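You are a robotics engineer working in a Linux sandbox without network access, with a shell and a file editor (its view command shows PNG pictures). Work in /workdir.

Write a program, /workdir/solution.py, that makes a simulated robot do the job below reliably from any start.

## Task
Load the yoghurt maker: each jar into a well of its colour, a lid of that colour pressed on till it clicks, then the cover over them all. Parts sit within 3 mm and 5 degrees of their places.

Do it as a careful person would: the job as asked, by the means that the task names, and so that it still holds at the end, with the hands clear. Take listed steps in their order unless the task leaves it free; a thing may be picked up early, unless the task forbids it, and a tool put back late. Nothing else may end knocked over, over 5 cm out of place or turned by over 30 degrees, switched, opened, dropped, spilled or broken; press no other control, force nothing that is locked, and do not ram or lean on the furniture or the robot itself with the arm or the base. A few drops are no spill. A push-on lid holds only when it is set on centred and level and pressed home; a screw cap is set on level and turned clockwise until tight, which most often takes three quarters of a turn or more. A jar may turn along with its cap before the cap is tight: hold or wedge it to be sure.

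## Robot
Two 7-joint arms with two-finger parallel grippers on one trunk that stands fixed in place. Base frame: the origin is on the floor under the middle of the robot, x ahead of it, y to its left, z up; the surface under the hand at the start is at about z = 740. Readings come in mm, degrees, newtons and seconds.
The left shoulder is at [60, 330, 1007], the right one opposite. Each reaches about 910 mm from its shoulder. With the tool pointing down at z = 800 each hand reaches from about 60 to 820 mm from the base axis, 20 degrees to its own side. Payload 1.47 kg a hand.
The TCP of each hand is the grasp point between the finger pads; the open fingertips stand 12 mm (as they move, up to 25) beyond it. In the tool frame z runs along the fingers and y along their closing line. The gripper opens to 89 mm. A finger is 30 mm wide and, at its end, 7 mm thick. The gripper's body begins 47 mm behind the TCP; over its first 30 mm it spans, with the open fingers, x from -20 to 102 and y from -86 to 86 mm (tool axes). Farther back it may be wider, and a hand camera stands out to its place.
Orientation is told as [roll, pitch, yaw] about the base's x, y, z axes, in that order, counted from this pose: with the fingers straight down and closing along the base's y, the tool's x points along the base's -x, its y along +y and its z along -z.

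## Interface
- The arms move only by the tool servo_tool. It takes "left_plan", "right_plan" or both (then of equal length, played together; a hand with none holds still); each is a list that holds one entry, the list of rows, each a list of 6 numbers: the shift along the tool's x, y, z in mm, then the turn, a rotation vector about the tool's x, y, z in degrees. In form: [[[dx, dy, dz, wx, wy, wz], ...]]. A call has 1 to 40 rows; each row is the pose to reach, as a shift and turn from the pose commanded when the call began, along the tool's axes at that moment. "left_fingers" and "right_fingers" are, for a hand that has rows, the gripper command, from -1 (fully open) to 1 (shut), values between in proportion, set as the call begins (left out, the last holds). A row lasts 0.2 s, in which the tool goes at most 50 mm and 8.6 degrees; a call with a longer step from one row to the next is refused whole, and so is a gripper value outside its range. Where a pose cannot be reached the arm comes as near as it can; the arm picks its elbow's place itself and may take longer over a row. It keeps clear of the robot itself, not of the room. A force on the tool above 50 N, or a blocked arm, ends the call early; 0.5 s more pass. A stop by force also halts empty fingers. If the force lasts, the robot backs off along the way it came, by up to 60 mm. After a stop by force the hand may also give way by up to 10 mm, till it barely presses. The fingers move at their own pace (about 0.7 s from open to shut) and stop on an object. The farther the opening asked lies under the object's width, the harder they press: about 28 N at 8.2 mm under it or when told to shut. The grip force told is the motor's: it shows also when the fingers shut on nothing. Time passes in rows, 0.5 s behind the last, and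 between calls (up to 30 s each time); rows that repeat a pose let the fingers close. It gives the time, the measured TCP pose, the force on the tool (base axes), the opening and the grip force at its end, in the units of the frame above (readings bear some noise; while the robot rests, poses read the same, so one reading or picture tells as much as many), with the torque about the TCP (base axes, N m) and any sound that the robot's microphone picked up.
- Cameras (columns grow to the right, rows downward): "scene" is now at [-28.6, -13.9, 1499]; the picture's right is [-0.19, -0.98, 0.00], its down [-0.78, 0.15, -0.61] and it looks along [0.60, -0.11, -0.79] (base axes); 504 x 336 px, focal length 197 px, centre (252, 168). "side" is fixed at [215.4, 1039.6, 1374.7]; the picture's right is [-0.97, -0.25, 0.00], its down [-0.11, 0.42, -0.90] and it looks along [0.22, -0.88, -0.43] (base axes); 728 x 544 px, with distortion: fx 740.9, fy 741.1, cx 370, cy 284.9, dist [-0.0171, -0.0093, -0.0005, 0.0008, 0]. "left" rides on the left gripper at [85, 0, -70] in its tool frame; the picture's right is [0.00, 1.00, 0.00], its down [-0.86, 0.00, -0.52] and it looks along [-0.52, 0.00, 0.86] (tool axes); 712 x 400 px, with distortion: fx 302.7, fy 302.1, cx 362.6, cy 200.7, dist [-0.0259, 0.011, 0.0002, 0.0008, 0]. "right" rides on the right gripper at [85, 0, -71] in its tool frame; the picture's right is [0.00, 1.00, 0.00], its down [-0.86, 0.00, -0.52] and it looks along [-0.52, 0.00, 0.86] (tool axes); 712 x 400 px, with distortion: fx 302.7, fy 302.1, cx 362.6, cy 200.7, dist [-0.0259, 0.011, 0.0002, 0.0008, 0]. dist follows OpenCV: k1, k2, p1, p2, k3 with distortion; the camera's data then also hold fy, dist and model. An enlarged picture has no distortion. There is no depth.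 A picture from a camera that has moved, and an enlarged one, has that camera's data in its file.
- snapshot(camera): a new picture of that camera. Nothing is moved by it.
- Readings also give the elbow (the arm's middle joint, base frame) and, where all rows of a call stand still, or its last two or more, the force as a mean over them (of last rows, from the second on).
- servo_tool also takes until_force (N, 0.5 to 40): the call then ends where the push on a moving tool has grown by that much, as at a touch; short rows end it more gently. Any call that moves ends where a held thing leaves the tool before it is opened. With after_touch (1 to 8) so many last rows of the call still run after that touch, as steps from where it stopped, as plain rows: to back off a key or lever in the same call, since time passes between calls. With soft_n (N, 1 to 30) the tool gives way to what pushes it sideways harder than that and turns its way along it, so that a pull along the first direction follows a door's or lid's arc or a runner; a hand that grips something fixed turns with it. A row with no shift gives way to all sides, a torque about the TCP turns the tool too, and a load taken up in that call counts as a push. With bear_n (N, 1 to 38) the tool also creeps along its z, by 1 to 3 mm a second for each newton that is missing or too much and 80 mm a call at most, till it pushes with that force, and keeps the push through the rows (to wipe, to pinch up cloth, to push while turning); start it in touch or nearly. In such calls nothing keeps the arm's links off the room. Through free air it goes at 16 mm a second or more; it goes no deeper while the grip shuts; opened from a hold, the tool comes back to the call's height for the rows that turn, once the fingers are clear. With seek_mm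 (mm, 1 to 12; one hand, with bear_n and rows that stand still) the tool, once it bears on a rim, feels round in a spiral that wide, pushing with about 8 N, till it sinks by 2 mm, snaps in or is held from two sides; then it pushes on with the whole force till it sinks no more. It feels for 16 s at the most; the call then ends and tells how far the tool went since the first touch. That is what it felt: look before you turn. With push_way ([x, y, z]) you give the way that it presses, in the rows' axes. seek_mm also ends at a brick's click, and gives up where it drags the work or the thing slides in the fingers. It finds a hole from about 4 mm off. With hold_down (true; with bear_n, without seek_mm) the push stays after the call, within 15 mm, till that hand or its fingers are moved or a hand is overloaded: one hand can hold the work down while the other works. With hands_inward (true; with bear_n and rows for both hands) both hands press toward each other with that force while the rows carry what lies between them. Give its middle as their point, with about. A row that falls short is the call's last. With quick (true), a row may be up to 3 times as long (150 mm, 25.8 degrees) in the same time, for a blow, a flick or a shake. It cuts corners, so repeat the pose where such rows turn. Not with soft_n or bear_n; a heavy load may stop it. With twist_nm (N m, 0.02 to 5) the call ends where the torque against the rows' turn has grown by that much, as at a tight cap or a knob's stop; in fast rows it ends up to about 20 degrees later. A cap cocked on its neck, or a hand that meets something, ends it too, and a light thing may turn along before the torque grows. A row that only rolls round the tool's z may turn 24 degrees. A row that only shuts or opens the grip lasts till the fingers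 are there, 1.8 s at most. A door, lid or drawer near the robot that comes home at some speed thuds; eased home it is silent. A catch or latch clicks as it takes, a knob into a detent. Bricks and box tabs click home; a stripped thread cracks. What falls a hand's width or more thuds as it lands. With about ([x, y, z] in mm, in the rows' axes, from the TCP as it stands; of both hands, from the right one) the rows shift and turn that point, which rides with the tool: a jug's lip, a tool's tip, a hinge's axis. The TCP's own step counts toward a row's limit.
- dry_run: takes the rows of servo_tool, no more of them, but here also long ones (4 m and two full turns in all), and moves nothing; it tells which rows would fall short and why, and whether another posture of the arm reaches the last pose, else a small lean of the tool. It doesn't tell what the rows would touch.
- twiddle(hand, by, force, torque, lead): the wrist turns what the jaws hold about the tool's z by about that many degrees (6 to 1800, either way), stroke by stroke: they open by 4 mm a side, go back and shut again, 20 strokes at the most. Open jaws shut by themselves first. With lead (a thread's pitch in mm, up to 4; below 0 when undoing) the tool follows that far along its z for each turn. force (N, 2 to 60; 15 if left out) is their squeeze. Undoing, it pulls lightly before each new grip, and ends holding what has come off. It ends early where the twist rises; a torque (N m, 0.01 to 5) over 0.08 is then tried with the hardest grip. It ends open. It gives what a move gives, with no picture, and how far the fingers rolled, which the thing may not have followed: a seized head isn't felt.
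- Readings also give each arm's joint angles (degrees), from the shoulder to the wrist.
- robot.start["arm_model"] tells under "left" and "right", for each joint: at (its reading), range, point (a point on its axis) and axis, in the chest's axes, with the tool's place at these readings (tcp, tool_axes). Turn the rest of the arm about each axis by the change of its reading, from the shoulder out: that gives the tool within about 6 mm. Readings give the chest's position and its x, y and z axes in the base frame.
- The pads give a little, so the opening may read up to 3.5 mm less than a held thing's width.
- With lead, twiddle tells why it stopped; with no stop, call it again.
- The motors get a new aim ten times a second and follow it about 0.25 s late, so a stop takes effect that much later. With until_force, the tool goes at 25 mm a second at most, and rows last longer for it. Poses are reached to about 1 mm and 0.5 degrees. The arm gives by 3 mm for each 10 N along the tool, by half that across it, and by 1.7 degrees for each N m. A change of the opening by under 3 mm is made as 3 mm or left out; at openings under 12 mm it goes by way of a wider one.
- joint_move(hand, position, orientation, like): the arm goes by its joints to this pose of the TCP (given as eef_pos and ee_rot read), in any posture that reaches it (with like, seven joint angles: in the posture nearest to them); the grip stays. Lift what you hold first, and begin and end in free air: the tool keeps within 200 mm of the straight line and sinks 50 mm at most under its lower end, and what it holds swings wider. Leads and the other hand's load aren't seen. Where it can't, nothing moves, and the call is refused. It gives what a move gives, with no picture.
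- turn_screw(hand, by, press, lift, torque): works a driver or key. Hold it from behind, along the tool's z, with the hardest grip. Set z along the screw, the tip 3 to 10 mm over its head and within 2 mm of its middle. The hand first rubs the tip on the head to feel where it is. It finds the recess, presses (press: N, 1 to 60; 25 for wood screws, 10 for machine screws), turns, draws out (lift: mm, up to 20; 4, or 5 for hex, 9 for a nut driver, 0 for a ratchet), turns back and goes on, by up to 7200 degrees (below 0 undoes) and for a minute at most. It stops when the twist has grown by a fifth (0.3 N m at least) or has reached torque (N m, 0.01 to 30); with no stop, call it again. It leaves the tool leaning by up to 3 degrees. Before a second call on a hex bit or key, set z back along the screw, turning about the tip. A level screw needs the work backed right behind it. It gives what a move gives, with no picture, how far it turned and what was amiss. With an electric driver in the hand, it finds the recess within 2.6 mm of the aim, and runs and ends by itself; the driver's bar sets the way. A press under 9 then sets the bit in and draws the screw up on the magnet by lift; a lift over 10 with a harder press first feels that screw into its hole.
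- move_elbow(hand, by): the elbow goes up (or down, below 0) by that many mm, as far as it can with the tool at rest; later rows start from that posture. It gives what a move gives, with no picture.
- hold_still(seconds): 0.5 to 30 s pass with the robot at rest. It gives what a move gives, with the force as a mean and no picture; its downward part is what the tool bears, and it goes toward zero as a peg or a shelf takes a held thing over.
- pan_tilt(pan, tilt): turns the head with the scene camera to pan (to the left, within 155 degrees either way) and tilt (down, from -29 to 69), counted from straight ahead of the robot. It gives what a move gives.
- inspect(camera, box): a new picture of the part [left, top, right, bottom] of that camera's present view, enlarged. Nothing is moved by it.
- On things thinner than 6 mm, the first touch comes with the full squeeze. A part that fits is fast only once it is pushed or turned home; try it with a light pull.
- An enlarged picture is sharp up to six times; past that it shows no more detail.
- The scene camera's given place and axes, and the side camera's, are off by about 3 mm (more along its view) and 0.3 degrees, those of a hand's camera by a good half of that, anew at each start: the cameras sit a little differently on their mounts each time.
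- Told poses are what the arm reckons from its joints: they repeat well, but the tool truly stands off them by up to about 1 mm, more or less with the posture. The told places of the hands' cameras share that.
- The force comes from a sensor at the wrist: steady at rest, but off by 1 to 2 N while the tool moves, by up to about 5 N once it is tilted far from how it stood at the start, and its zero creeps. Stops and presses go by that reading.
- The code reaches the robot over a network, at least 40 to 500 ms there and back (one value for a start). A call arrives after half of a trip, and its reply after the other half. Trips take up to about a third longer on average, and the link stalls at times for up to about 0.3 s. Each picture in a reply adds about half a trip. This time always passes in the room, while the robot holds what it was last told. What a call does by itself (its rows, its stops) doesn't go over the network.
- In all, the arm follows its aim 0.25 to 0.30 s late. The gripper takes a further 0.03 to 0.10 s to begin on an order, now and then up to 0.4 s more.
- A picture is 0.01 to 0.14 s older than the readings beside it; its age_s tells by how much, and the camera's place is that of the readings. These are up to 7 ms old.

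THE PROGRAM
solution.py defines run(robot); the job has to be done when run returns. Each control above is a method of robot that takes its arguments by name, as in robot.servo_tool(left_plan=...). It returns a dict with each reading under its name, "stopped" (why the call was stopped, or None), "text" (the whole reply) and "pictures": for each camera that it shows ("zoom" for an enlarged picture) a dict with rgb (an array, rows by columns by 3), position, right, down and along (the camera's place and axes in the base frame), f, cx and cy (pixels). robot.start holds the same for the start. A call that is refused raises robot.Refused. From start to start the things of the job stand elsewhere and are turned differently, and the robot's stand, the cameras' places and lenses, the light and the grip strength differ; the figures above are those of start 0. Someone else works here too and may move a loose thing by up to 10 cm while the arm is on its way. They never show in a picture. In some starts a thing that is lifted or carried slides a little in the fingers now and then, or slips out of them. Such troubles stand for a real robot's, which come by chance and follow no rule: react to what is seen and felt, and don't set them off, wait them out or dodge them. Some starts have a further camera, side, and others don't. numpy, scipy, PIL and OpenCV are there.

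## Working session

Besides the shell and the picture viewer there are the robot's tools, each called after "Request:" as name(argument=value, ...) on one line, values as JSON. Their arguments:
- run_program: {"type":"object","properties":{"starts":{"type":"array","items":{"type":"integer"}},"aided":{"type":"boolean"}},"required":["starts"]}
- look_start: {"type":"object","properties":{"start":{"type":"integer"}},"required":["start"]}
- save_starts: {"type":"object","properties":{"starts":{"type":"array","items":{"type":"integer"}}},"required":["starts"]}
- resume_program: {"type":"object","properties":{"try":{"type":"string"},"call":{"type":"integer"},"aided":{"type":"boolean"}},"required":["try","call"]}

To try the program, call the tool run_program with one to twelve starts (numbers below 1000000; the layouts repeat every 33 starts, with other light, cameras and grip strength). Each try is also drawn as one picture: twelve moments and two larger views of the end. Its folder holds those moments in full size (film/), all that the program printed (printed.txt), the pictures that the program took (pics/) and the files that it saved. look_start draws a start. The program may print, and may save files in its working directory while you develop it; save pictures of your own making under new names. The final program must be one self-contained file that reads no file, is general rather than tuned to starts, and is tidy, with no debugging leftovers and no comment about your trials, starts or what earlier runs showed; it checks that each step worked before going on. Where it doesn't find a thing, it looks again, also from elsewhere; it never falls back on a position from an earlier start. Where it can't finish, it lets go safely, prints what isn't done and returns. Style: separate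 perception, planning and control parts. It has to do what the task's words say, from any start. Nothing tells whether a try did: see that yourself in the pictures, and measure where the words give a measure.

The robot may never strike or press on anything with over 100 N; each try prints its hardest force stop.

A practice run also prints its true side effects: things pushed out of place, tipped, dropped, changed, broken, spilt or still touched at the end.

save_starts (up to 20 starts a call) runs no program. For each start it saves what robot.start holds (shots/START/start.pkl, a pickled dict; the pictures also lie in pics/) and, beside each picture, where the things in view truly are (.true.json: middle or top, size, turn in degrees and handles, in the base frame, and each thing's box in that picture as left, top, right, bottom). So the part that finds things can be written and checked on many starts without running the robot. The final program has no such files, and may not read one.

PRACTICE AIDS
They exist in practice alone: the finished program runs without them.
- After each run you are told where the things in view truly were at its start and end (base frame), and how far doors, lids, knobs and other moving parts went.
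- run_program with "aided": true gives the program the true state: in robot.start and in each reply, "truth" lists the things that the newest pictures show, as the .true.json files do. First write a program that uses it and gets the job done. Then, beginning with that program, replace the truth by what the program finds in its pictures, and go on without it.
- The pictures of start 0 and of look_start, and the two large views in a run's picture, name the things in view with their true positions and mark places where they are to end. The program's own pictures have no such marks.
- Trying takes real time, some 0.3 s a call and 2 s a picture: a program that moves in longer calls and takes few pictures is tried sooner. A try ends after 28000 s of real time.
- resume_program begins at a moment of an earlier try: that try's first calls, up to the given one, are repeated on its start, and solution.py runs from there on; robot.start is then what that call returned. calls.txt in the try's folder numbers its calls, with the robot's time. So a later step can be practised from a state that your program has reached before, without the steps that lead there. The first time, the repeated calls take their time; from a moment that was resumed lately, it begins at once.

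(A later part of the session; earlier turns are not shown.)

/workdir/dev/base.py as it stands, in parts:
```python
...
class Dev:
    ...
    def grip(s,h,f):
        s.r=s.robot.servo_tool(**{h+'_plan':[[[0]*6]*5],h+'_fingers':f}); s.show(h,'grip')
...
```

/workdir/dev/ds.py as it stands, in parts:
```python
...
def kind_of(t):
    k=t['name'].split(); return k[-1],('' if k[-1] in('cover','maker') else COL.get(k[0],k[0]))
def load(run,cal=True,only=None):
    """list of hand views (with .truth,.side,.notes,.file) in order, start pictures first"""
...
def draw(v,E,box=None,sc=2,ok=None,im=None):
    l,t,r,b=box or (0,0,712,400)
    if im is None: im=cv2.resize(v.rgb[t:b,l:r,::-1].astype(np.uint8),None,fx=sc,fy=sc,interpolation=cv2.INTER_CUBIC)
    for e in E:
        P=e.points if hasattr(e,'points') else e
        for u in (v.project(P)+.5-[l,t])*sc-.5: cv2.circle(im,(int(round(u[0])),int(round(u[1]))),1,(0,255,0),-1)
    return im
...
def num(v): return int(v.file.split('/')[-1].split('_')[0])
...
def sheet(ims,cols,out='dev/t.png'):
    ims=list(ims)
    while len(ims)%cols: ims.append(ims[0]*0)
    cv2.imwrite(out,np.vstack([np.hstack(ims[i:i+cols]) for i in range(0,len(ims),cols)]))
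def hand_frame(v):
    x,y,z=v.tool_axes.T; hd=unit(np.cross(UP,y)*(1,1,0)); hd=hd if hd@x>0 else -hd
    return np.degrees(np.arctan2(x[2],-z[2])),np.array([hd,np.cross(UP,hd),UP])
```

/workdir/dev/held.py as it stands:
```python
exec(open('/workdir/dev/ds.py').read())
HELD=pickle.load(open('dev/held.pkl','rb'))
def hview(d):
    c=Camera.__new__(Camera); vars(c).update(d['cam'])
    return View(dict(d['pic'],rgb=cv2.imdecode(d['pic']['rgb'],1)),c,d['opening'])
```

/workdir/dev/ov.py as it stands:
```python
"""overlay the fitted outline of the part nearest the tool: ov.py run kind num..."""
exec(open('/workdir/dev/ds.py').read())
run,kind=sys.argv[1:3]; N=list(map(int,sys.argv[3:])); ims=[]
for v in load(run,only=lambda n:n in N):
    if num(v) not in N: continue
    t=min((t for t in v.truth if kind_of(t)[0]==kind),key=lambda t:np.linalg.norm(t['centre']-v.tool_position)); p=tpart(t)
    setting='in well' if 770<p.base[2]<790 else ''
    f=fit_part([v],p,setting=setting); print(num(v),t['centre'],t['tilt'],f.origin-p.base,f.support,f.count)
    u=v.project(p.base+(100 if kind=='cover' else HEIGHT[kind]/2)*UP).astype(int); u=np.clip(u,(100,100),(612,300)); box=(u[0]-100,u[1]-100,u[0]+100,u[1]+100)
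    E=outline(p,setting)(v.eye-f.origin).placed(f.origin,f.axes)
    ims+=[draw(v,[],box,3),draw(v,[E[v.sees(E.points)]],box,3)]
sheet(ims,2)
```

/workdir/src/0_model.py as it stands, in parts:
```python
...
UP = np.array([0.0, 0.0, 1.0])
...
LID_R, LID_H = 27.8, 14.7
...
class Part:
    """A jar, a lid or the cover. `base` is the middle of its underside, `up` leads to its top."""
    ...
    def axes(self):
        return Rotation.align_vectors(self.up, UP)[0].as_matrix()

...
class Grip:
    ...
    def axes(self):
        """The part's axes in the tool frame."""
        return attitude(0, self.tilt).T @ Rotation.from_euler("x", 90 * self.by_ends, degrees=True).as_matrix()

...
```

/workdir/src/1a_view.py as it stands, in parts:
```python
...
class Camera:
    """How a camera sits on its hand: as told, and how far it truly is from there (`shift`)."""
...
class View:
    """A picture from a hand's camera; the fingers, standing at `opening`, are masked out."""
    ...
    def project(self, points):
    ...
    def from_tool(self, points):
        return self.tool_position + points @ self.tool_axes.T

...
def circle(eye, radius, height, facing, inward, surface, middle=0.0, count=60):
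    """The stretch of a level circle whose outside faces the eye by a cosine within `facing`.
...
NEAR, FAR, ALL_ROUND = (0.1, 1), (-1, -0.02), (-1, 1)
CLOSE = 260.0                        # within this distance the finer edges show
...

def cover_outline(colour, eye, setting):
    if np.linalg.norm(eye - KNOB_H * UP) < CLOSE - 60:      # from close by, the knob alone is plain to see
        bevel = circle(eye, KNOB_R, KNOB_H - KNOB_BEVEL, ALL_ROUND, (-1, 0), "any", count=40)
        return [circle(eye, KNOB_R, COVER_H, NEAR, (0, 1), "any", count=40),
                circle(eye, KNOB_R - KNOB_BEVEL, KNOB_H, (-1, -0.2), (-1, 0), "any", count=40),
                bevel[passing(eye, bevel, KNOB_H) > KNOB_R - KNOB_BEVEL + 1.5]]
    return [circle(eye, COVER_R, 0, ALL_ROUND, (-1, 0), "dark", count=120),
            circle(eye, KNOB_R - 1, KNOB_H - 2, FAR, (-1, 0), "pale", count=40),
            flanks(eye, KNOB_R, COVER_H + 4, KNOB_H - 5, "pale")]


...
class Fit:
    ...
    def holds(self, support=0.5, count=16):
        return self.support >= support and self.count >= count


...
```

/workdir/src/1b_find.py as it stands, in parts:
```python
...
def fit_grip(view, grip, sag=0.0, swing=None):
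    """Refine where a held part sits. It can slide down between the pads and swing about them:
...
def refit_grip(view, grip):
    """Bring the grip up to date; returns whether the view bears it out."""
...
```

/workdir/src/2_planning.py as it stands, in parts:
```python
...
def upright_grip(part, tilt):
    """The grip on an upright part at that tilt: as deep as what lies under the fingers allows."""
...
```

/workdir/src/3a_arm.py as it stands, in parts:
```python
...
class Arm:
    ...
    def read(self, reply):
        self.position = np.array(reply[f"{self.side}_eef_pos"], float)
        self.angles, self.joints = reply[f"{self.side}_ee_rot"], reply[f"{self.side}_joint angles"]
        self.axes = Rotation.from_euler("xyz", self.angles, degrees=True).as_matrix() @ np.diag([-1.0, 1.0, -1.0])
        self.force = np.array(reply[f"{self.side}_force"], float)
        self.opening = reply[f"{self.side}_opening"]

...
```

```bash
cd /workdir; python3 dev/gstat.py lid runs/017* runs/019* runs/020* | head -40; python3 dev/gstat.py jar runs/020* | head -20; cat dev/mkset.py; python3 dev/ov.py runs/020_start56 lid 436 440 447
```

```text
0.0 674 fit err z>3: 0 med [-0.4 -0.2] sd [0.5 0.6] swing fits 13 | true moved>2.5: 0 true tilt>2 6 sup [93. 98.]
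5.0 96 fit err z>3: 0 med [-0.6 -0.4] sd [0.5 0.6] swing fits 0 | true moved>2.5: 0 true tilt>2 0 sup [92. 97.]
10.0 77 fit err z>3: 0 med [-0.7 -0.4] sd [0.4 0.5] swing fits 5 | true moved>2.5: 3 true tilt>2 2 sup [88. 96.]
15.0 42 fit err z>3: 1 med [-0.7 -0.8] sd [0.6 0.9] swing fits 5 | true moved>2.5: 0 true tilt>2 1 sup [83. 93.]
20.0 19 fit err z>3: 3 med [-3.7 -4.3] sd [1.2 1.4] swing fits 0 | true moved>2.5: 0 true tilt>2 0 sup [90. 91.]
25.0 64 fit err z>3: 1 med [-0.8 -1.1] sd [0.9 1.5] swing fits 15 | true moved>2.5: 0 true tilt>2 10 sup [81. 92.]
30.0 5 fit err z>3: 0 med [-0.2 -0.2] sd [0.2 0.3] swing fits 0 | true moved>2.5: 0 true tilt>2 0 sup [97. 97.]
35.0 19 fit err z>3: 0 med [-0.3 -0.6] sd [0.4 0.6] swing fits 0 | true moved>2.5: 0 true tilt>2 0 sup [94. 96.]
true moves
017_start51 [ 0.   5.8 -1.2 -0.2  0.9 -0.3  5.   1.  58. ]
017_start51 [ 0.   4.3 -0.8 -0.1  0.6  0.3  3.   1.  59. ]
017_start54 [25.   3.1 -0.  -1.3 -0.5 -0.4  3.   1.  35. ]
019_start38 [10.  -0.   0.  -0.3 -2.7  2.4  0.   1.  55. ]
019_start42 [25.   9.  -0.3  0.6 -0.9 -0.8 11.   0.9 37. ]
019_start55 [ 0.   0.   0.8  1.1  0.7 -0.3  3.   0.8 53. ]
020_start49 [15.   4.5 -1.  -1.8  0.3 -0.8  4.   0.9 40. ]
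020_start57 [25.  -0.  -1.9 -1.3  0.7 -0.6  4.   1.  37. ]
020_start58 [10.   4.4 -0.7 -0.8 -1.2 -0.9  3.   0.9 51. ]
020_start58 [25.  -0.  -0.5  3.1 -0.2 -1.4 12.   0.8 32. ]
020_start58 [25.   5.4 -1.   0.8  0.  -0.6  7.   0.8 30. ]
020_start64 [ 0.   3.6 -0.1 -0.2  0.2  0.1  3.   0.9 58. ]
-15.0 4 fit err z>3: 0 med [-0.5 -0.8] sd [0.5 0.3] swing fits 0 | true moved>2.5: 0 true tilt>2 0 sup [78. 81.]
-5.0 4 fit err z>3: 0 med [-0.6  0.3] sd [0.4 0.4] swing fits 0 | true moved>2.5: 0 true tilt>2 0 sup [67. 79.]
0.0 144 fit err z>3: 0 med [-0.8 -0.2] sd [0.6 0.7] swing fits 0 | true moved>2.5: 0 true tilt>2 0 sup [76. 87.]
5.0 50 fit err z>3: 0 med [-0.6 -0.3] sd [0.5 0.3] swing fits 0 | true moved>2.5: 0 true tilt>2 0 sup [77. 89.]
10.0 69 fit err z>3: 0 med [-0.6 -0.2] sd [0.4 0.5] swing fits 0 | true moved>2.5: 0 true tilt>2 0 sup [75. 87.]
15.0 33 fit err z>3: 0 med [-0.3  0.1] sd [0.3 0.4] swing fits 0 | true moved>2.5: 0 true tilt>2 0 sup [81. 91.]
20.0 25 fit err z>3: 0 med [-0.4  0.3] sd [0.4 0.3] swing fits 1 | true moved>2.5: 6 true tilt>2 0 sup [77. 84.]
25.0 12 fit err z>3: 0 med [-0.1  0.1] sd [0.4 0.5] swing fits 0 | true moved>2.5: 0 true tilt>2 0 sup [79. 81.]
30.0 16 fit err z>3: 0 med [-0.4  0.3] sd [0.6 1. ] swing fits 0 | true moved>2.5: 0 true tilt>2 0 sup [73. 84.]
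true moves
020_start56 [20.  -0.  -0.4  0.6 -0.3 -4.1  0.   0.8 94. ]
020_start58 [20.  -0.  -0.6  0.4  0.1 -5.2  0.   0.8 92. ]
"""crops of held-jar views with truth -> dev/held.pkl"""
exec(open('/workdir/dev/ds.py').read())
out=[]
for run in sys.argv[1:]:
    V=load(run); tr=None; k=0
    for i,v in enumerate(V):
        for n in v.notes:
            if n[0]=='transfer': tr=n; k=0
        nxt=V[i+1].notes if i+1<len(V) else []
        g=[n for n in nxt if n[0]=='grip']
        if not g or not tr or 'jar' not in tr[2]: continue
        T=[t for t in v.truth if kind_of(t)[0]=='jar']
        if not T: continue
        t=min(T,key=lambda t:np.linalg.norm(np.array(t['centre'])-v.tool_position))
        k+=1
        if tr[4]<20 and not tr[6] and k>2: continue
        out.append(dict(run=run,num=num(v),pic=dict(v.pic,rgb=cv2.imencode('.png',np.ascontiguousarray(v.pic['rgb']))[1]),cam=vars(v.camera),opening=v.opening,truth=t,tilt=tr[4],lean=tr[6],k=k,colour=tr[2].split()[0],fit=g[0]))
    del V
pickle.dump(out,open('dev/held.pkl','wb')); print(len(out))
436 [543.0, -477.0, 748.0] 0 [-1.39  0.89 -1.16] 0.9047619047619048 38
440 [757.0, -172.0, 872.0] 0 [-1.3   1.13 -0.63] 0.8809523809523809 37
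447 [761.0, -172.0, 849.0] 0 [-3.5   3.19 -3.9 ] 0.8571428571428571 36
```

View /workdir/dev/t.png

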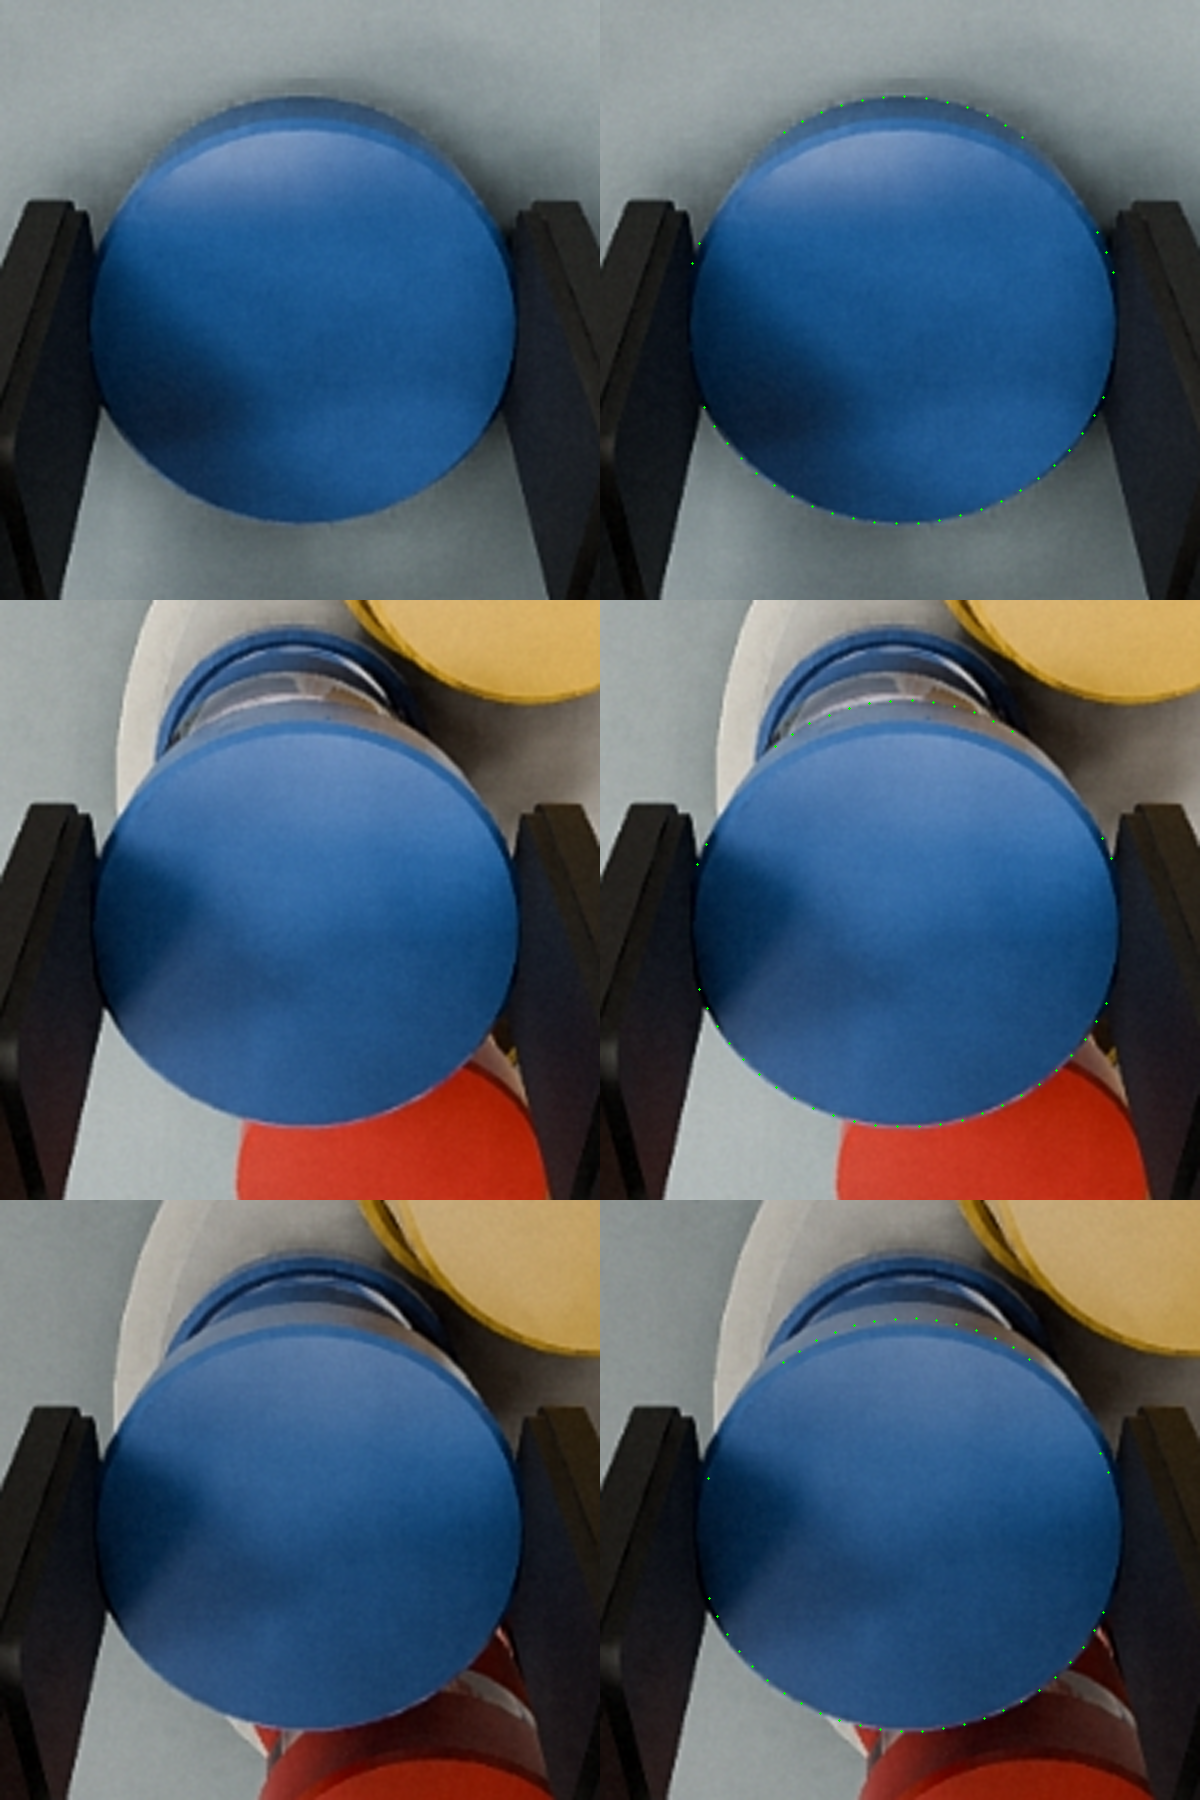

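```bash
cd /workdir; cat > dev/mkset2.py <<'EOF'
"""crops of held-lid views with truth -> dev/heldlid.pkl"""
exec(open('/workdir/dev/ds.py').read())
out=[]
for run in sys.argv[1:]:
    V=load(run); tr=None; k=0
    for i,v in enumerate(V):
        for n in v.notes:
            if n[0]=='transfer': tr=n; k=0
        nxt=V[i+1].notes if i+1<len(V) else []
        g=[n for n in nxt if n[0]=='grip']
        if not g or not tr or 'lid' not in tr[2]: continue
        T=[t for t in v.truth if kind_of(t)[0]=='lid']
        if not T: continue
        t=min(T,key=lambda t:np.linalg.norm(np.array(t['centre'])-v.tool_position))
        k+=1
        if tr[4]<10 and (i%5) and t['tilt']<3: continue
        out.append(dict(run=run,num=num(v),pic=dict(v.pic,rgb=cv2.imencode('.png',np.ascontiguousarray(v.pic['rgb']))[1]),cam=vars(v.camera),opening=v.opening,truth=t,tilt=tr[4],lean=tr[6],k=k,colour=tr[2].split()[0],fit=g[0]))
    del V
pickle.dump(out,open('dev/heldlid.pkl','wb')); print(len(out))
EOF
time python3 dev/mkset2.py runs/017* runs/019* runs/020*
cat > dev/t23.py <<'EOF'
exec(open('/workdir/dev/ds.py').read())
HELD=pickle.load(open('dev/heldlid.pkl','rb'))
def hview(d):
    c=Camera.__new__(Camera); vars(c).update(d['cam'])
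    return View(dict(d['pic'],rgb=cv2.imdecode(d['pic']['rgb'],1)),c,d['opening'])
from collections import defaultdict
if len(sys.argv)>1: exec(open(sys.argv[1]).read())
sups=[]
def note(*a,**k):
    if a[0]=='gripfit': sups.append(a[1])
res=defaultdict(list); tilted=[]
for d in HELD:
    v=hview(d); part=Part('lid',d['colour'],np.zeros(3)); ht,F=hand_frame(v)
    true=np.array(d['truth']['centre'])-7.35*UP
    g0=upright_grip(part,d['tilt'])
    if d['truth']['tilt']>1:
        g=copy.copy(g0); refit_grip(v,g); tilted.append((d['truth']['tilt'],round(g.tilt-ht),round(float((v.from_tool(g.offset)-true)[2]),1))); continue
    if abs(ht-d['tilt'])>2: continue
    for name,dv in(('same',(0,0,0)),('far5',(-3.5,0,3.5)),('near4',(2.8,0,-2.8))):
        g=copy.copy(g0); g.offset=g.offset+dv
        ok=refit_grip(v,g); e=F@(v.from_tool(g.offset)-true)
        res[min(int(d['tilt'])//10*10,30),name].append([e[0],e[2],g.tilt-ht,sups[-1],ok])
for k in sorted(res):
    r=np.array(res[k]); print(k,len(r),'bad z',(abs(r[:,1]+.4)>2.2).sum(),'bad swing',(abs(r[:,2])>3).sum(),'med',np.median(r[:,:2],0),'sd',r[:,:2].std(0),'sup 5/50%',np.percentile(r[:,3],[5,50]))
print(tilted)
EOF
time python3 dev/t23.py
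```

```text
378
(0, 'far5') 144 bad z 0 bad swing 0 med [-0.84 -0.17] sd [1.06 0.66] sup 5/50% [0.94 0.98]
(0, 'near4') 144 bad z 0 bad swing 0 med [-0.78 -0.09] sd [1.06 0.66] sup 5/50% [0.94 0.98]
(0, 'same') 144 bad z 0 bad swing 0 med [-0.81 -0.13] sd [1.06 0.66] sup 5/50% [0.94 0.98]
(10, 'far5') 113 bad z 2 bad swing 5 med [-0.64 -0.55] sd [1.14 0.69] sup 5/50% [0.86 0.96]
(10, 'near4') 113 bad z 1 bad swing 0 med [-0.48 -0.38] sd [1.14 0.65] sup 5/50% [0.86 0.96]
(10, 'same') 113 bad z 2 bad swing 1 med [-0.52 -0.41] sd [1.15 0.66] sup 5/50% [0.86 0.96]
(20, 'far5') 65 bad z 32 bad swing 2 med [-1.86 -2.57] sd [2.11 1.71] sup 5/50% [0.85 0.93]
(20, 'near4') 65 bad z 24 bad swing 0 med [-1.12 -1.22] sd [2.   1.66] sup 5/50% [0.81 0.92]
(20, 'same') 65 bad z 27 bad swing 0 med [-1.3  -1.45] sd [2.05 1.71] sup 5/50% [0.84 0.93]
(30, 'far5') 24 bad z 0 bad swing 0 med [ 0.34 -0.38] sd [0.95 0.74] sup 5/50% [0.94 0.97]
(30, 'near4') 24 bad z 0 bad swing 0 med [ 0.36 -0.28] sd [0.98 0.76] sup 5/50% [0.92 0.96]
(30, 'same') 24 bad z 0 bad swing 0 med [ 0.35 -0.32] sd [0.97 0.75] sup 5/50% [0.94 0.96]
[(5, 5, -0.5), (6, 5, 0.3), (3, 3, 0.2), (4, 4, 0.5), (2, -3, -0.1), (3, -3, -3.3), (2, 0, -2.9), (11, 6, 1.1), (11, 11, -0.3), (2, 7, -0.7), (2, 2, 0.1), (3, 0, 1.5), (4, -5, 0.6), (2, 0, -3.5), (4, 0, -1.1), (4, 0, -0.3), (3, 0, -1.3), (3, 4, -0.8), (3, 3, -0.3), (12, 13, 0.3), (12, 13, 0.5), (7, 7, -0.3), (7, 7, 0.0), (3, 3, -0.0)]
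real	1m58.021s
user	1m32.672s
sys	0m7.878s

real	0m17.975s
user	0m16.494s
sys	0m0.194s
```

```bash
cd /workdir; cat > dev/t24.py <<'EOF'
exec(open('/workdir/dev/ds.py').read())
HELD=pickle.load(open('dev/heldlid.pkl','rb'))
def hview(d):
    c=Camera.__new__(Camera); vars(c).update(d['cam'])
    return View(dict(d['pic'],rgb=cv2.imdecode(d['pic']['rgb'],1)),c,d['opening'])
ims=[]; seen=set()
for d in sorted(HELD,key=lambda d:(d['tilt'],d['colour'])):
    key=(d['tilt'],d['colour'])
    if key in seen or d['k']<3 or d['tilt'] in(5,) or d['truth']['tilt']>1: continue
    seen.add(key); v=hview(d); part=Part('lid',d['colour'],np.zeros(3)); g=upright_grip(part,d['tilt'])
    u=v.project(v.from_tool(g.offset)+12*UP).astype(int); print(key,end=' ')
    ims.append(draw(v,[],(u[0]-80,u[1]-85,u[0]+80,u[1]+15),2))
sheet(ims,4)
EOF
python3 dev/t24.py
```

```text
(np.float64(0.0), 'blue') (np.float64(0.0), 'red') (np.float64(0.0), 'yellow') (np.float64(10.0), 'blue') (np.float64(10.0), 'red') (np.float64(10.0), 'yellow') (np.float64(15.0), 'blue') (np.float64(15.0), 'red') (np.float64(15.0), 'yellow') (np.float64(20.0), 'blue') (np.float64(20.0), 'red') (np.float64(25.0), 'blue') (np.float64(25.0), 'yellow') (np.float64(30.0), 'blue') (np.float64(35.0), 'blue') 
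```

View /workdir/dev/t.png

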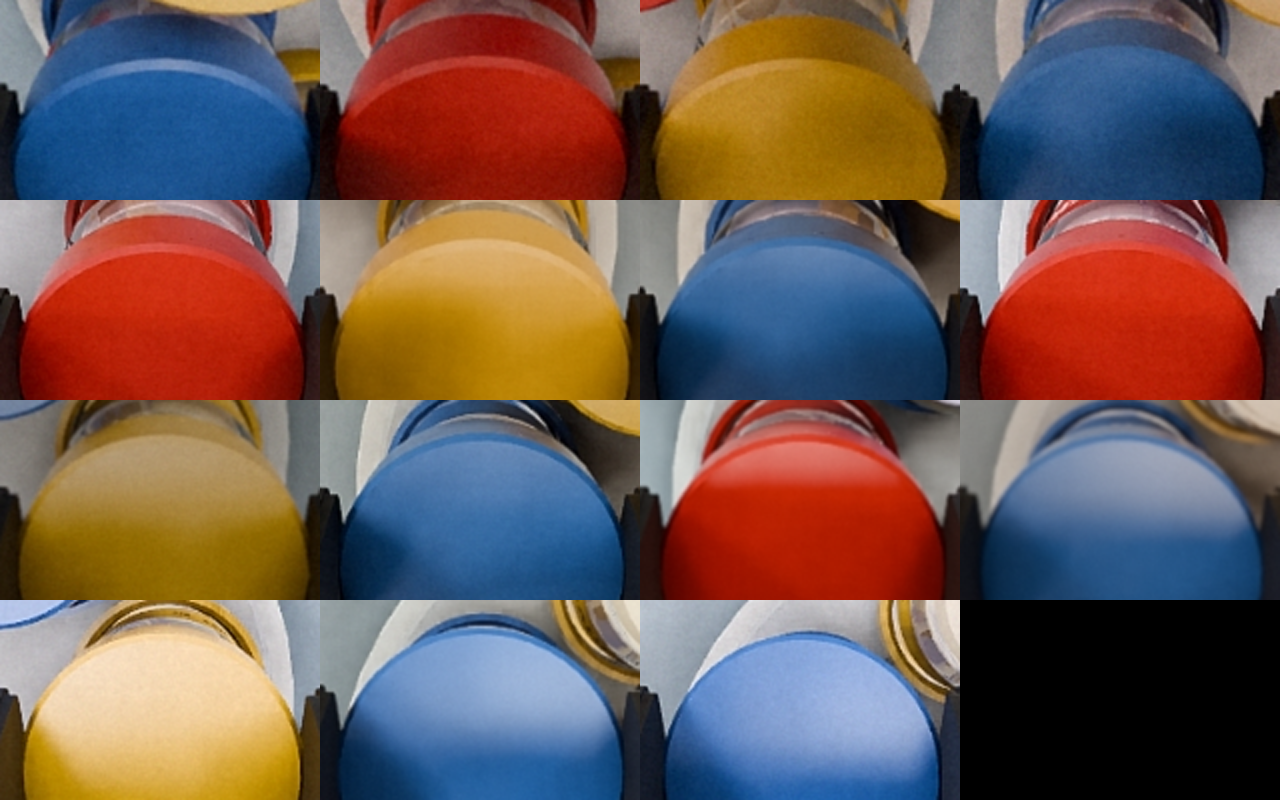

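```bash
cd /workdir; for v in "0.25 1.0" "0.3 1.0" "0.3 1.6" "0.36 1.3"; do set -- $v; cat > dev/var_$1_$2.py <<EOF
def lid_outline(colour, eye, setting):
    G,B=$1,$2
    return [circle(eye, LID_R, LID_H - 0.5, FAR, (-1, 0), colour),
            circle(eye, LID_R, LID_H - B, (-0.02,G), (-1, 0), colour),
            circle(eye, LID_R, 0.3, (G,1), (0, 1), colour),
            circle(eye, LID_R, LID_H - B, (G, 1), (0, 1), "any")]
EOF
(python3 dev/t23.py dev/var_$1_$2.py > dev/var_$1_$2.txt &) ; done; sleep 50; for f in dev/var_*.txt; do echo $f; grep -v near4 $f | cut -c1-330; done; rm dev/var_*
```

```text
dev/var_0.25_1.0.txt
(0, 'far5') 144 bad z 0 bad swing 0 med [-0.84 -0.17] sd [1.06 0.65] sup 5/50% [0.9  0.95]
(0, 'same') 144 bad z 0 bad swing 0 med [-0.8 -0.1] sd [1.06 0.65] sup 5/50% [0.9  0.95]
(10, 'far5') 113 bad z 2 bad swing 0 med [-0.45 -0.37] sd [1.14 0.62] sup 5/50% [0.86 0.95]
(10, 'same') 113 bad z 1 bad swing 0 med [-0.42 -0.33] sd [1.14 0.62] sup 5/50% [0.86 0.95]
(20, 'far5') 65 bad z 0 bad swing 6 med [-0.52 -0.33] sd [1.22 0.7 ] sup 5/50% [0.8  0.92]
(20, 'same') 65 bad z 0 bad swing 7 med [-0.48 -0.26] sd [1.22 0.67] sup 5/50% [0.8 0.9]
(30, 'far5') 24 bad z 0 bad swing 0 med [ 0.34 -0.38] sd [0.96 0.75] sup 5/50% [0.94 0.96]
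(30, 'same') 24 bad z 0 bad swing 0 med [ 0.35 -0.32] sd [0.97 0.75] sup 5/50% [0.92 0.96]
[(5, 5, -0.3), (6, 5, 0.4), (3, 3, 0.3), (4, 4, 0.7), (2, -3, 0.1), (3, -3, -0.1), (2, 0, 0.2), (11, 9, 1.2), (11, 7, 0.5), (2, 7, -0.7), (2, 7, -0.7), (3, 0, 1.7), (4, -5, 0.8), (2, 0, 0.5), (4, 0, 1.8), (4, 0, 2.3), (3, 0, 1.7), (3, 4, -0.8), (3, 3, -0.2), (12, 9, 0.9), (12, 10, 1.1), (7, 4, 0.4), (7, 4, 0.7), (3, 3, 0.1)]
dev/var_0.36_1.3.txt
(0, 'far5') 144 bad z 0 bad swing 0 med [-1.01 -0.27] sd [1.06 0.64] sup 5/50% [0.86 0.94]
(0, 'same') 144 bad z 0 bad swing 0 med [-0.95 -0.2 ] sd [1.06 0.65] sup 5/50% [0.86 0.94]
(10, 'far5') 113 bad z 2 bad swing 4 med [-0.64 -0.55] sd [1.19 0.68] sup 5/50% [0.78 0.94]
(10, 'same') 113 bad z 2 bad swing 5 med [-0.58 -0.44] sd [1.22 0.68] sup 5/50% [0.77 0.94]
(20, 'far5') 65 bad z 0 bad swing 5 med [-0.51 -0.31] sd [1.25 0.68] sup 5/50% [0.8  0.92]
(20, 'same') 65 bad z 0 bad swing 5 med [-0.49 -0.26] sd [1.25 0.65] sup 5/50% [0.8  0.92]
(30, 'far5') 24 bad z 0 bad swing 0 med [ 0.34 -0.38] sd [0.96 0.75] sup 5/50% [0.94 0.96]
(30, 'same') 24 bad z 0 bad swing 0 med [ 0.35 -0.32] sd [0.97 0.75] sup 5/50% [0.92 0.96]
[(5, 5, 0.1), (6, 5, 0.9), (3, 3, 0.7), (4, 3, 0.9), (2, -3, 0.1), (3, -3, -0.1), (2, 0, 0.1), (11, 9, 1.3), (11, 7, 0.5), (2, 7, -0.7), (2, 7, -0.7), (3, 0, 1.7), (4, -5, 0.8), (2, 0, 0.4), (4, 0, 1.8), (4, 0, 2.3), (3, 0, 1.7), (3, 0, 2.5), (3, 0, 2.2), (12, 9, 1.0), (12, 9, 1.2), (7, 4, 0.5), (7, 4, 0.8), (3, 2, 0.4)]
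dev/var_0.3_1.0.txt
(0, 'far5') 144 bad z 0 bad swing 0 med [-0.84 -0.18] sd [1.06 0.65] sup 5/50% [0.89 0.94]
(0, 'same') 144 bad z 0 bad swing 0 med [-0.8  -0.11] sd [1.06 0.65] sup 5/50% [0.89 0.94]
(10, 'far5') 113 bad z 0 bad swing 4 med [-0.44 -0.38] sd [1.11 0.66] sup 5/50% [0.81 0.94]
(10, 'same') 113 bad z 0 bad swing 4 med [-0.42 -0.31] sd [1.13 0.62] sup 5/50% [0.8  0.94]
(20, 'far5') 65 bad z 0 bad swing 6 med [-0.52 -0.33] sd [1.22 0.7 ] sup 5/50% [0.8  0.92]
(20, 'same') 65 bad z 0 bad swing 7 med [-0.48 -0.26] sd [1.22 0.67] sup 5/50% [0.8 0.9]
(30, 'far5') 24 bad z 0 bad swing 0 med [ 0.34 -0.38] sd [0.96 0.75] sup 5/50% [0.94 0.96]
(30, 'same') 24 bad z 0 bad swing 0 med [ 0.35 -0.32] sd [0.97 0.75] sup 5/50% [0.92 0.96]
[(5, 5, -0.2), (6, 5, 0.4), (3, 3, 0.3), (4, 4, 0.6), (2, -3, 0.1), (3, -3, -0.1), (2, 0, 0.2), (11, 9, 1.2), (11, 7, 0.5), (2, 7, -0.7), (2, 7, -0.7), (3, 0, 1.7), (4, -5, 0.9), (2, 0, 0.5), (4, 0, 1.8), (4, 0, 2.3), (3, 0, 1.7), (3, 4, -0.4), (3, 0, 2.0), (12, 9, 0.9), (12, 10, 1.1), (7, 4, 0.4), (7, 4, 0.7), (3, 3, 0.1)]
dev/var_0.3_1.6.txt
(0, 'far5') 144 bad z 0 bad swing 0 med [-0.96 -0.3 ] sd [1.07 0.66] sup 5/50% [0.88 0.94]
(0, 'same') 144 bad z 0 bad swing 0 med [-0.88 -0.23] sd [1.07 0.66] sup 5/50% [0.86 0.94]
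(10, 'far5') 113 bad z 3 bad swing 5 med [-0.66 -0.61] sd [1.18 0.72] sup 5/50% [0.81 0.95]
(10, 'same') 113 bad z 2 bad swing 5 med [-0.6  -0.51] sd [1.15 0.64] sup 5/50% [0.8  0.95]
(20, 'far5') 65 bad z 0 bad swing 5 med [-0.53 -0.34] sd [1.26 0.68] sup 5/50% [0.8  0.92]
(20, 'same') 65 bad z 0 bad swing 5 med [-0.5  -0.29] sd [1.26 0.65] sup 5/50% [0.8  0.92]
(30, 'far5') 24 bad z 0 bad swing 0 med [ 0.34 -0.38] sd [0.96 0.75] sup 5/50% [0.94 0.96]
(30, 'same') 24 bad z 0 bad swing 0 med [ 0.35 -0.32] sd [0.96 0.74] sup 5/50% [0.92 0.96]
[(5, 4, 0.2), (6, 4, 1.1), (3, 2, 0.9), (4, 3, 1.2), (2, -3, 0.0), (3, -3, -0.2), (2, 0, 0.1), (11, 9, 1.3), (11, 7, 0.6), (2, 7, -0.7), (2, 7, -0.7), (3, 0, 1.5), (4, -5, 0.6), (2, 0, 0.4), (4, 0, 1.7), (4, 0, 2.2), (3, 0, 1.6), (3, 3, -0.3), (3, 0, 1.7), (12, 9, 1.1), (12, 9, 1.3), (7, 4, 0.4), (7, 4, 0.8), (3, 2, 0.6)]
```

```bash
cd /workdir; for v in "0.25 any" "0.2 any" "0.2 colour" "0.15 colour"; do set -- $v; S=$2; [ $2 = any ] && S='"any"'; cat > dev/var_$1_$2.py <<EOF
def lid_outline(colour, eye, setting):
    G,B=$1,1.0
    return [circle(eye, LID_R, LID_H - 0.5, FAR, (-1, 0), colour),
            circle(eye, LID_R, LID_H - B, (-0.02,0.25), (-1, 0), $S),
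            circle(eye, LID_R, 0.3, (G,1), (0, 1), colour),
            circle(eye, LID_R, LID_H - B, (0.25, 1), (0, 1), "any")]
EOF
(python3 dev/t23.py dev/var_$1_$2.py > dev/var_$1_$2.txt &) ; done; sleep 50; for f in dev/var_*.txt; do echo $f; grep -v "near4\|^(0\|^(30" $f | cut -c1-330; done; rm dev/var_*
```

```text
dev/var_0.15_colour.txt
dev/var_0.25_any.txt
(10, 'far5') 113 bad z 2 bad swing 0 med [-0.52 -0.37] sd [1.17 0.72] sup 5/50% [0.85 0.93]
(10, 'same') 113 bad z 1 bad swing 0 med [-0.39 -0.3 ] sd [1.14 0.63] sup 5/50% [0.85 0.93]
(20, 'far5') 65 bad z 13 bad swing 1 med [-0.83 -0.55] sd [1.56 1.39] sup 5/50% [0.82 0.86]
(20, 'same') 65 bad z 11 bad swing 1 med [-0.82 -0.45] sd [1.56 1.35] sup 5/50% [0.8  0.86]
[(5, 5, -0.4), (6, 5, 0.3), (3, 3, 0.3), (4, 4, 0.6), (2, -3, 0.0), (3, -3, -0.1), (2, 0, -2.3), (11, 12, 0.4), (11, 9, 0.1), (2, 2, 0.0), (2, 7, -0.7), (3, 0, 1.6), (4, -5, -2.1), (2, 0, 0.6), (4, 0, -0.5), (4, 0, 0.1), (3, 0, -0.9), (3, 4, -0.8), (3, 3, -0.2), (12, 6, 0.7), (12, 6, 0.6), (7, 4, 0.6), (7, 4, 0.8), (3, 3, 0.1)]
dev/var_0.2_any.txt
(10, 'far5') 113 bad z 2 bad swing 0 med [-0.44 -0.38] sd [1.15 0.65] sup 5/50% [0.86 0.94]
(10, 'same') 113 bad z 1 bad swing 0 med [-0.42 -0.33] sd [1.15 0.65] sup 5/50% [0.86 0.94]
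(20, 'far5') 65 bad z 13 bad swing 1 med [-0.83 -0.55] sd [1.56 1.39] sup 5/50% [0.82 0.86]
(20, 'same') 65 bad z 11 bad swing 1 med [-0.82 -0.45] sd [1.56 1.35] sup 5/50% [0.8  0.86]
[(5, 5, -0.4), (6, 5, 0.4), (3, 3, 0.2), (4, 4, 0.6), (2, -3, 0.0), (3, -3, -0.1), (2, 0, -2.3), (11, 12, 0.4), (11, 9, 0.1), (2, 2, 0.0), (2, -6, 1.0), (3, 0, 1.5), (4, -5, 0.7), (2, 0, 0.6), (4, 0, -0.5), (4, 0, 0.1), (3, 0, -0.9), (3, 4, -0.8), (3, 3, -0.2), (12, 6, 0.7), (12, 6, 0.6), (7, 4, 0.6), (7, 4, 0.8), (3, 3, 0.1)]
dev/var_0.2_colour.txt
(10, 'far5') 113 bad z 2 bad swing 0 med [-0.44 -0.38] sd [1.13 0.62] sup 5/50% [0.86 0.95]
(10, 'same') 113 bad z 1 bad swing 0 med [-0.42 -0.33] sd [1.13 0.62] sup 5/50% [0.85 0.95]
(20, 'far5') 65 bad z 0 bad swing 6 med [-0.52 -0.33] sd [1.22 0.7 ] sup 5/50% [0.8  0.92]
(20, 'same') 65 bad z 0 bad swing 7 med [-0.48 -0.26] sd [1.22 0.67] sup 5/50% [0.8 0.9]
[(5, 5, -0.4), (6, 5, 0.4), (3, 3, 0.3), (4, 4, 0.6), (2, -3, 0.1), (3, -3, -0.1), (2, 0, 0.2), (11, 9, 1.2), (11, 7, 0.5), (2, 7, -0.7), (2, 7, -0.7), (3, 0, 1.6), (4, -5, 0.7), (2, 0, 0.5), (4, 0, 1.8), (4, 0, 2.3), (3, 0, 1.7), (3, 4, -0.8), (3, 3, -0.2), (12, 9, 0.9), (12, 10, 1.1), (7, 4, 0.4), (7, 4, 0.7), (3, 3, 0.1)]
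```

```bash
cd /workdir; python3 - <<'EOF'
p='src/1a_view.py'; s=open(p).read()
old=s[s.index("def lid_outline"):s.index("def cover_outline")]
new='''def lid_outline(colour, eye, setting):
    far = circle(eye, LID_R, LID_H - 0.5, FAR, (-1, 0), colour)
    if np.linalg.norm(eye) > CLOSE:
        return [far, circle(eye, LID_R, 0.3, NEAR, (0, 1), colour)]
    grazing, facing = (-0.02, 0.25), (0.25, 1)              # where it is grazed, the wall is a mirror
    return [far, circle(eye, LID_R, LID_H - 1, grazing, (-1, 0), colour),
            circle(eye, LID_R, LID_H - 1, facing, (0, 1), "any"), circle(eye, LID_R, 0.3, facing, (0, 1), colour)]


'''
open(p,'w').write(s.replace(old,new))
EOF
cat > dev/t25.py <<'EOF'
exec(open('/workdir/dev/ds.py').read())
HELD=pickle.load(open('dev/heldlid.pkl','rb'))
def hview(d):
    c=Camera.__new__(Camera); vars(c).update(d['cam'])
    return View(dict(d['pic'],rgb=cv2.imdecode(d['pic']['rgb'],1)),c,d['opening'])
for d in HELD:
    v=hview(d); part=Part('lid',d['colour'],np.zeros(3)); ht,F=hand_frame(v)
    g0=upright_grip(part,d['tilt'])
    f=fit_grip(v,g0); g=copy.copy(g0); refit_grip(v,g)
    if abs(g.tilt-g0.tilt)>2 or d['truth']['tilt']>2:
        best=max((fit_grip(v,g0,0,s) for s in(0,-8,8,-16,16)),key=lambda f:f.support)
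        print(d['run'][5:],d['num'],d['colour'],d['tilt'],'hand %.0f'%ht,'true lean',d['truth']['tilt'],'fit lean %.0f'%(g.tilt-ht),'plain %.2f swung %.2f'%(f.support,best.support),f.count)
EOF
python3 dev/t25.py
```

```text
017_start51 262 yellow 0.0 hand 0 true lean 5 fit lean 5 plain 0.67 swung 0.95 42
017_start51 264 yellow 0.0 hand 0 true lean 6 fit lean 5 plain 0.65 swung 0.95 41
017_start51 267 yellow 0.0 hand 5 true lean 0 fit lean 0 plain 0.68 swung 0.95 43
017_start51 312 yellow 0.0 hand 1 true lean 3 fit lean 3 plain 0.63 swung 0.92 41
017_start51 314 yellow 0.0 hand 0 true lean 4 fit lean 4 plain 0.65 swung 0.89 42
017_start51 319 yellow 0.0 hand 5 true lean 0 fit lean -0 plain 0.71 swung 0.92 46
017_start53 472 yellow 25.0 hand 25 true lean 0 fit lean 7 plain 0.74 swung 1.00 37
017_start54 431 yellow 25.0 hand 25 true lean 0 fit lean 4 plain 0.76 swung 1.00 38
017_start54 441 yellow 25.0 hand 25 true lean 0 fit lean 3 plain 0.78 swung 0.90 39
017_start54 450 yellow 25.0 hand 25 true lean 0 fit lean 5 plain 0.76 swung 0.92 38
017_start54 454 yellow 25.0 hand 28 true lean 3 fit lean -3 plain 0.90 swung 0.98 45
017_start63 443 yellow 25.0 hand 25 true lean 0 fit lean 3 plain 0.78 swung 0.96 39
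019_start39 440 red 10.0 hand 11 true lean 1 fit lean 2 plain 0.79 swung 0.97 48
019_start42 359 blue 25.0 hand 25 true lean 11 fit lean 9 plain 0.52 swung 0.98 26
019_start42 361 blue 25.0 hand 25 true lean 11 fit lean 7 plain 0.52 swung 1.00 26
019_start42 363 blue 25.0 hand 34 true lean 2 fit lean 7 plain 0.54 swung 0.90 27
019_start42 365 blue 25.0 hand 34 true lean 2 fit lean 7 plain 0.60 swung 0.90 30
019_start42 367 blue 25.0 hand 34 true lean 1 fit lean -2 plain 0.54 swung 1.00 27
019_start53 486 yellow 25.0 hand 25 true lean 0 fit lean 8 plain 0.74 swung 1.00 37
019_start53 497 yellow 25.0 hand 25 true lean 1 fit lean 7 plain 0.74 swung 0.88 37
019_start55 415 red 0.0 hand -0 true lean 3 fit lean 0 plain 0.90 swung 0.97 57
020_start49 985 blue 15.0 hand 20 true lean 4 fit lean -5 plain 0.91 swung 0.98 50
020_start49 987 blue 15.0 hand 19 true lean 1 fit lean 2 plain 0.67 swung 0.98 37
020_start57 414 blue 25.0 hand 25 true lean 4 fit lean 0 plain 0.83 swung 0.98 40
020_start57 416 blue 25.0 hand 25 true lean 4 fit lean -0 plain 0.80 swung 0.98 40
020_start57 418 blue 25.0 hand 25 true lean 3 fit lean -0 plain 0.83 swung 0.98 40
020_start58 349 red 10.0 hand 10 true lean 3 fit lean 4 plain 0.66 swung 0.96 39
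020_start58 351 red 10.0 hand 10 true lean 3 fit lean 3 plain 0.64 swung 0.95 39
020_start58 353 red 10.0 hand 14 true lean 1 fit lean -0 plain 0.64 swung 0.96 39
020_start58 356 red 10.0 hand 14 true lean 1 fit lean 0 plain 0.69 swung 0.96 42
020_start58 548 blue 25.0 hand 25 true lean 12 fit lean 9 plain 0.54 swung 0.96 27
020_start58 550 blue 25.0 hand 25 true lean 12 fit lean 10 plain 0.44 swung 0.98 22
020_start58 552 blue 25.0 hand 30 true lean 7 fit lean 4 plain 0.44 swung 0.96 22
020_start58 554 blue 25.0 hand 30 true lean 7 fit lean 4 plain 0.52 swung 0.94 26
020_start58 556 blue 25.0 hand 36 true lean 1 fit lean -2 plain 0.60 swung 0.92 30
020_start58 558 blue 25.0 hand 37 true lean 1 fit lean -3 plain 0.54 swung 1.00 27
020_start64 272 red 0.0 hand 1 true lean 3 fit lean 3 plain 0.63 swung 0.94 41
```

```bash
cd /workdir; cat > dev/var_a.py <<'EOF'
def lid_outline(colour, eye, setting):
    return [circle(eye, LID_R, LID_H - 0.5, FAR, (-1, 0), colour),
            circle(eye, LID_R, LID_H - 1, (-0.02,0.25), (-1, 0), colour),
            circle(eye, LID_R, 0.3, (0.25,1), (0, 1), colour),circle(eye, LID_R, 0.3, (0.07,0.25), (0, 1), "any"),
            circle(eye, LID_R, LID_H - 1, (0.25, 1), (0, 1), "any")]
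EOF
cat > dev/var_b.py <<'EOF'
def refit_grip(view, grip):
    fit = fit_grip(view, grip)
    for sag, swing in [(4, None), (8, None), (12, None), (-4, None), (0, 0), (0, -8), (0, 8), (0, -16), (0, 16)]:
        if fit.holds(0.8) or (swing==0 and fit.holds(0.72)):
            break
        other = fit_grip(view, grip, sag, swing)
        if other.support > fit.support + (0.05 if swing is None else 0.1):
            fit = other
    note("gripfit", fit.support, fit.count, quiet=True)
    if fit.holds(0.45):
        up = fit.axes[:, 2] @ view.tool_axes
        grip.tilt = np.degrees(np.arctan2(up[0], -up[2]))
        grip.offset = (fit.origin - view.tool_position) @ view.tool_axes
    return fit.holds(0.45)
EOF
(python3 dev/t23.py dev/var_a.py > dev/var_a.txt &) ; python3 dev/t23.py dev/var_b.py > dev/var_b.txt; sleep 3; for f in dev/var_*.txt; do echo $f; grep -v "near4" $f | cut -c1-330; done; (python3 dev/t19.py 15 > dev/a.txt &); python3 dev/t19.py 15 dev/var_b.py > dev/b.txt; sleep 5; paste -d'\n' dev/a.txt dev/b.txt | grep -v slid | cut -c1-150
```

```text
dev/var_a.txt
dev/var_b.txt
(0, 'far5') 144 bad z 0 bad swing 0 med [-0.84 -0.17] sd [1.06 0.65] sup 5/50% [0.9  0.95]
(0, 'same') 144 bad z 0 bad swing 0 med [-0.8 -0.1] sd [1.06 0.65] sup 5/50% [0.9  0.95]
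(10, 'far5') 113 bad z 2 bad swing 0 med [-0.45 -0.37] sd [1.14 0.62] sup 5/50% [0.84 0.95]
(10, 'same') 113 bad z 1 bad swing 0 med [-0.42 -0.32] sd [1.14 0.62] sup 5/50% [0.84 0.95]
(20, 'far5') 65 bad z 0 bad swing 0 med [-0.35 -0.15] sd [1.2  0.47] sup 5/50% [0.76 0.9 ]
(20, 'same') 65 bad z 0 bad swing 0 med [-0.31 -0.08] sd [1.21 0.48] sup 5/50% [0.76 0.9 ]
(30, 'far5') 24 bad z 0 bad swing 0 med [ 0.34 -0.38] sd [0.96 0.75] sup 5/50% [0.94 0.96]
(30, 'same') 24 bad z 0 bad swing 0 med [ 0.35 -0.32] sd [0.97 0.75] sup 5/50% [0.92 0.96]
[(5, 5, -0.3), (6, 5, 0.4), (3, 3, 0.3), (4, 4, 0.7), (2, -3, 0.1), (3, -3, -0.1), (2, 0, 0.2), (11, 9, 1.2), (11, 7, 0.5), (2, 7, -0.7), (2, 7, -0.7), (3, 0, 1.7), (4, -5, 0.8), (2, 0, 0.5), (4, 0, 1.8), (4, 0, 2.3), (3, 0, 1.7), (3, 4, -0.8), (3, 3, -0.2), (12, 9, 0.9), (12, 10, 1.1), (7, 4, 0.4), (7, 4, 0.7), (3, 3, 0.1)]

(np.float64(15.0), 'same') 33 bad z 0 bad swing 0 med [-0.29 -0.3  -0.  ] sup 5/50% [0.83 0.92]


(np.float64(15.0), 'swung8') 33 bad z 0 bad swing 0 med [-0.39 -0.3   0.31] sup 5/50% [0.8  0.91]

(np.float64(20.0), 'same') 62 bad z 0 bad swing 0 med [-0.13 -0.05  0.  ] sup 5/50% [0.77 0.85]


(np.float64(20.0), 'swung8') 62 bad z 0 bad swing 5 med [-0.65 -0.03  0.53] sup 5/50% [0.74 0.84]

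(np.float64(25.0), 'same') 89 bad z 0 bad swing 0 med [-0.1  -0.21  0.  ] sup 5/50% [0.76 0.86]


(np.float64(25.0), 'swung8') 89 bad z 0 bad swing 1 med [-1.27 -0.36  1.1 ] sup 5/50% [0.77 0.85]

(np.float64(30.0), 'same') 125 bad z 0 bad swing 0 med [-0.26 -0.44  0.  ] sup 5/50% [0.72 0.85]


(np.float64(30.0), 'swung8') 125 bad z 1 bad swing 8 med [-0.86 -0.54  0.75] sup 5/50% [0.72 0.82]

(np.float64(40.0), 'same') 6 bad z 0 bad swing 0 med [ 0.01 -1.18 -0.  ] sup 5/50% [0.78 0.8 ]


(np.float64(40.0), 'swung8') 6 bad z 0 bad swing 0 med [-1.36 -0.91  1.59] sup 5/50% [0.72 0.77]
```

```bash
cd /workdir; cat dev/var_a.txt | grep -v near4 | cut -c1-330; cat dev/a.txt | grep -v slid| cut -c1-150; rm dev/var_a*; mv dev/var_b.py dev/b.py; rm dev/var_*
```

```text
(0, 'far5') 144 bad z 0 bad swing 0 med [-0.79 -0.13] sd [1.06 0.66] sup 5/50% [0.9  0.94]
(0, 'same') 144 bad z 0 bad swing 0 med [-0.76 -0.08] sd [1.06 0.65] sup 5/50% [0.9  0.94]
(10, 'far5') 113 bad z 1 bad swing 0 med [-0.42 -0.34] sd [1.13 0.61] sup 5/50% [0.83 0.93]
(10, 'same') 113 bad z 1 bad swing 0 med [-0.4 -0.3] sd [1.13 0.62] sup 5/50% [0.83 0.93]
(20, 'far5') 65 bad z 0 bad swing 10 med [-0.38 -0.32] sd [1.16 0.72] sup 5/50% [0.8  0.88]
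(20, 'same') 65 bad z 0 bad swing 9 med [-0.39 -0.25] sd [1.17 0.71] sup 5/50% [0.8  0.88]
(30, 'far5') 24 bad z 0 bad swing 0 med [ 0.34 -0.38] sd [0.96 0.75] sup 5/50% [0.94 0.96]
(30, 'same') 24 bad z 0 bad swing 0 med [ 0.35 -0.32] sd [0.97 0.75] sup 5/50% [0.92 0.96]
[(5, 5, -0.3), (6, 5, 0.4), (3, 3, 0.4), (4, 4, 0.7), (2, -3, 0.1), (3, -3, -0.1), (2, 0, 0.2), (11, 8, 1.4), (11, 7, 0.6), (2, 7, -0.7), (2, 3, 0.0), (3, 0, 1.6), (4, -5, 0.8), (2, 0, 0.5), (4, 4, -0.1), (4, 0, 2.3), (3, 3, -0.2), (3, 3, 0.0), (3, 3, -0.2), (12, 7, 1.4), (12, 9, 1.3), (7, 3, 0.7), (7, 3, 1.0), (3, 3, 0.1)]
```

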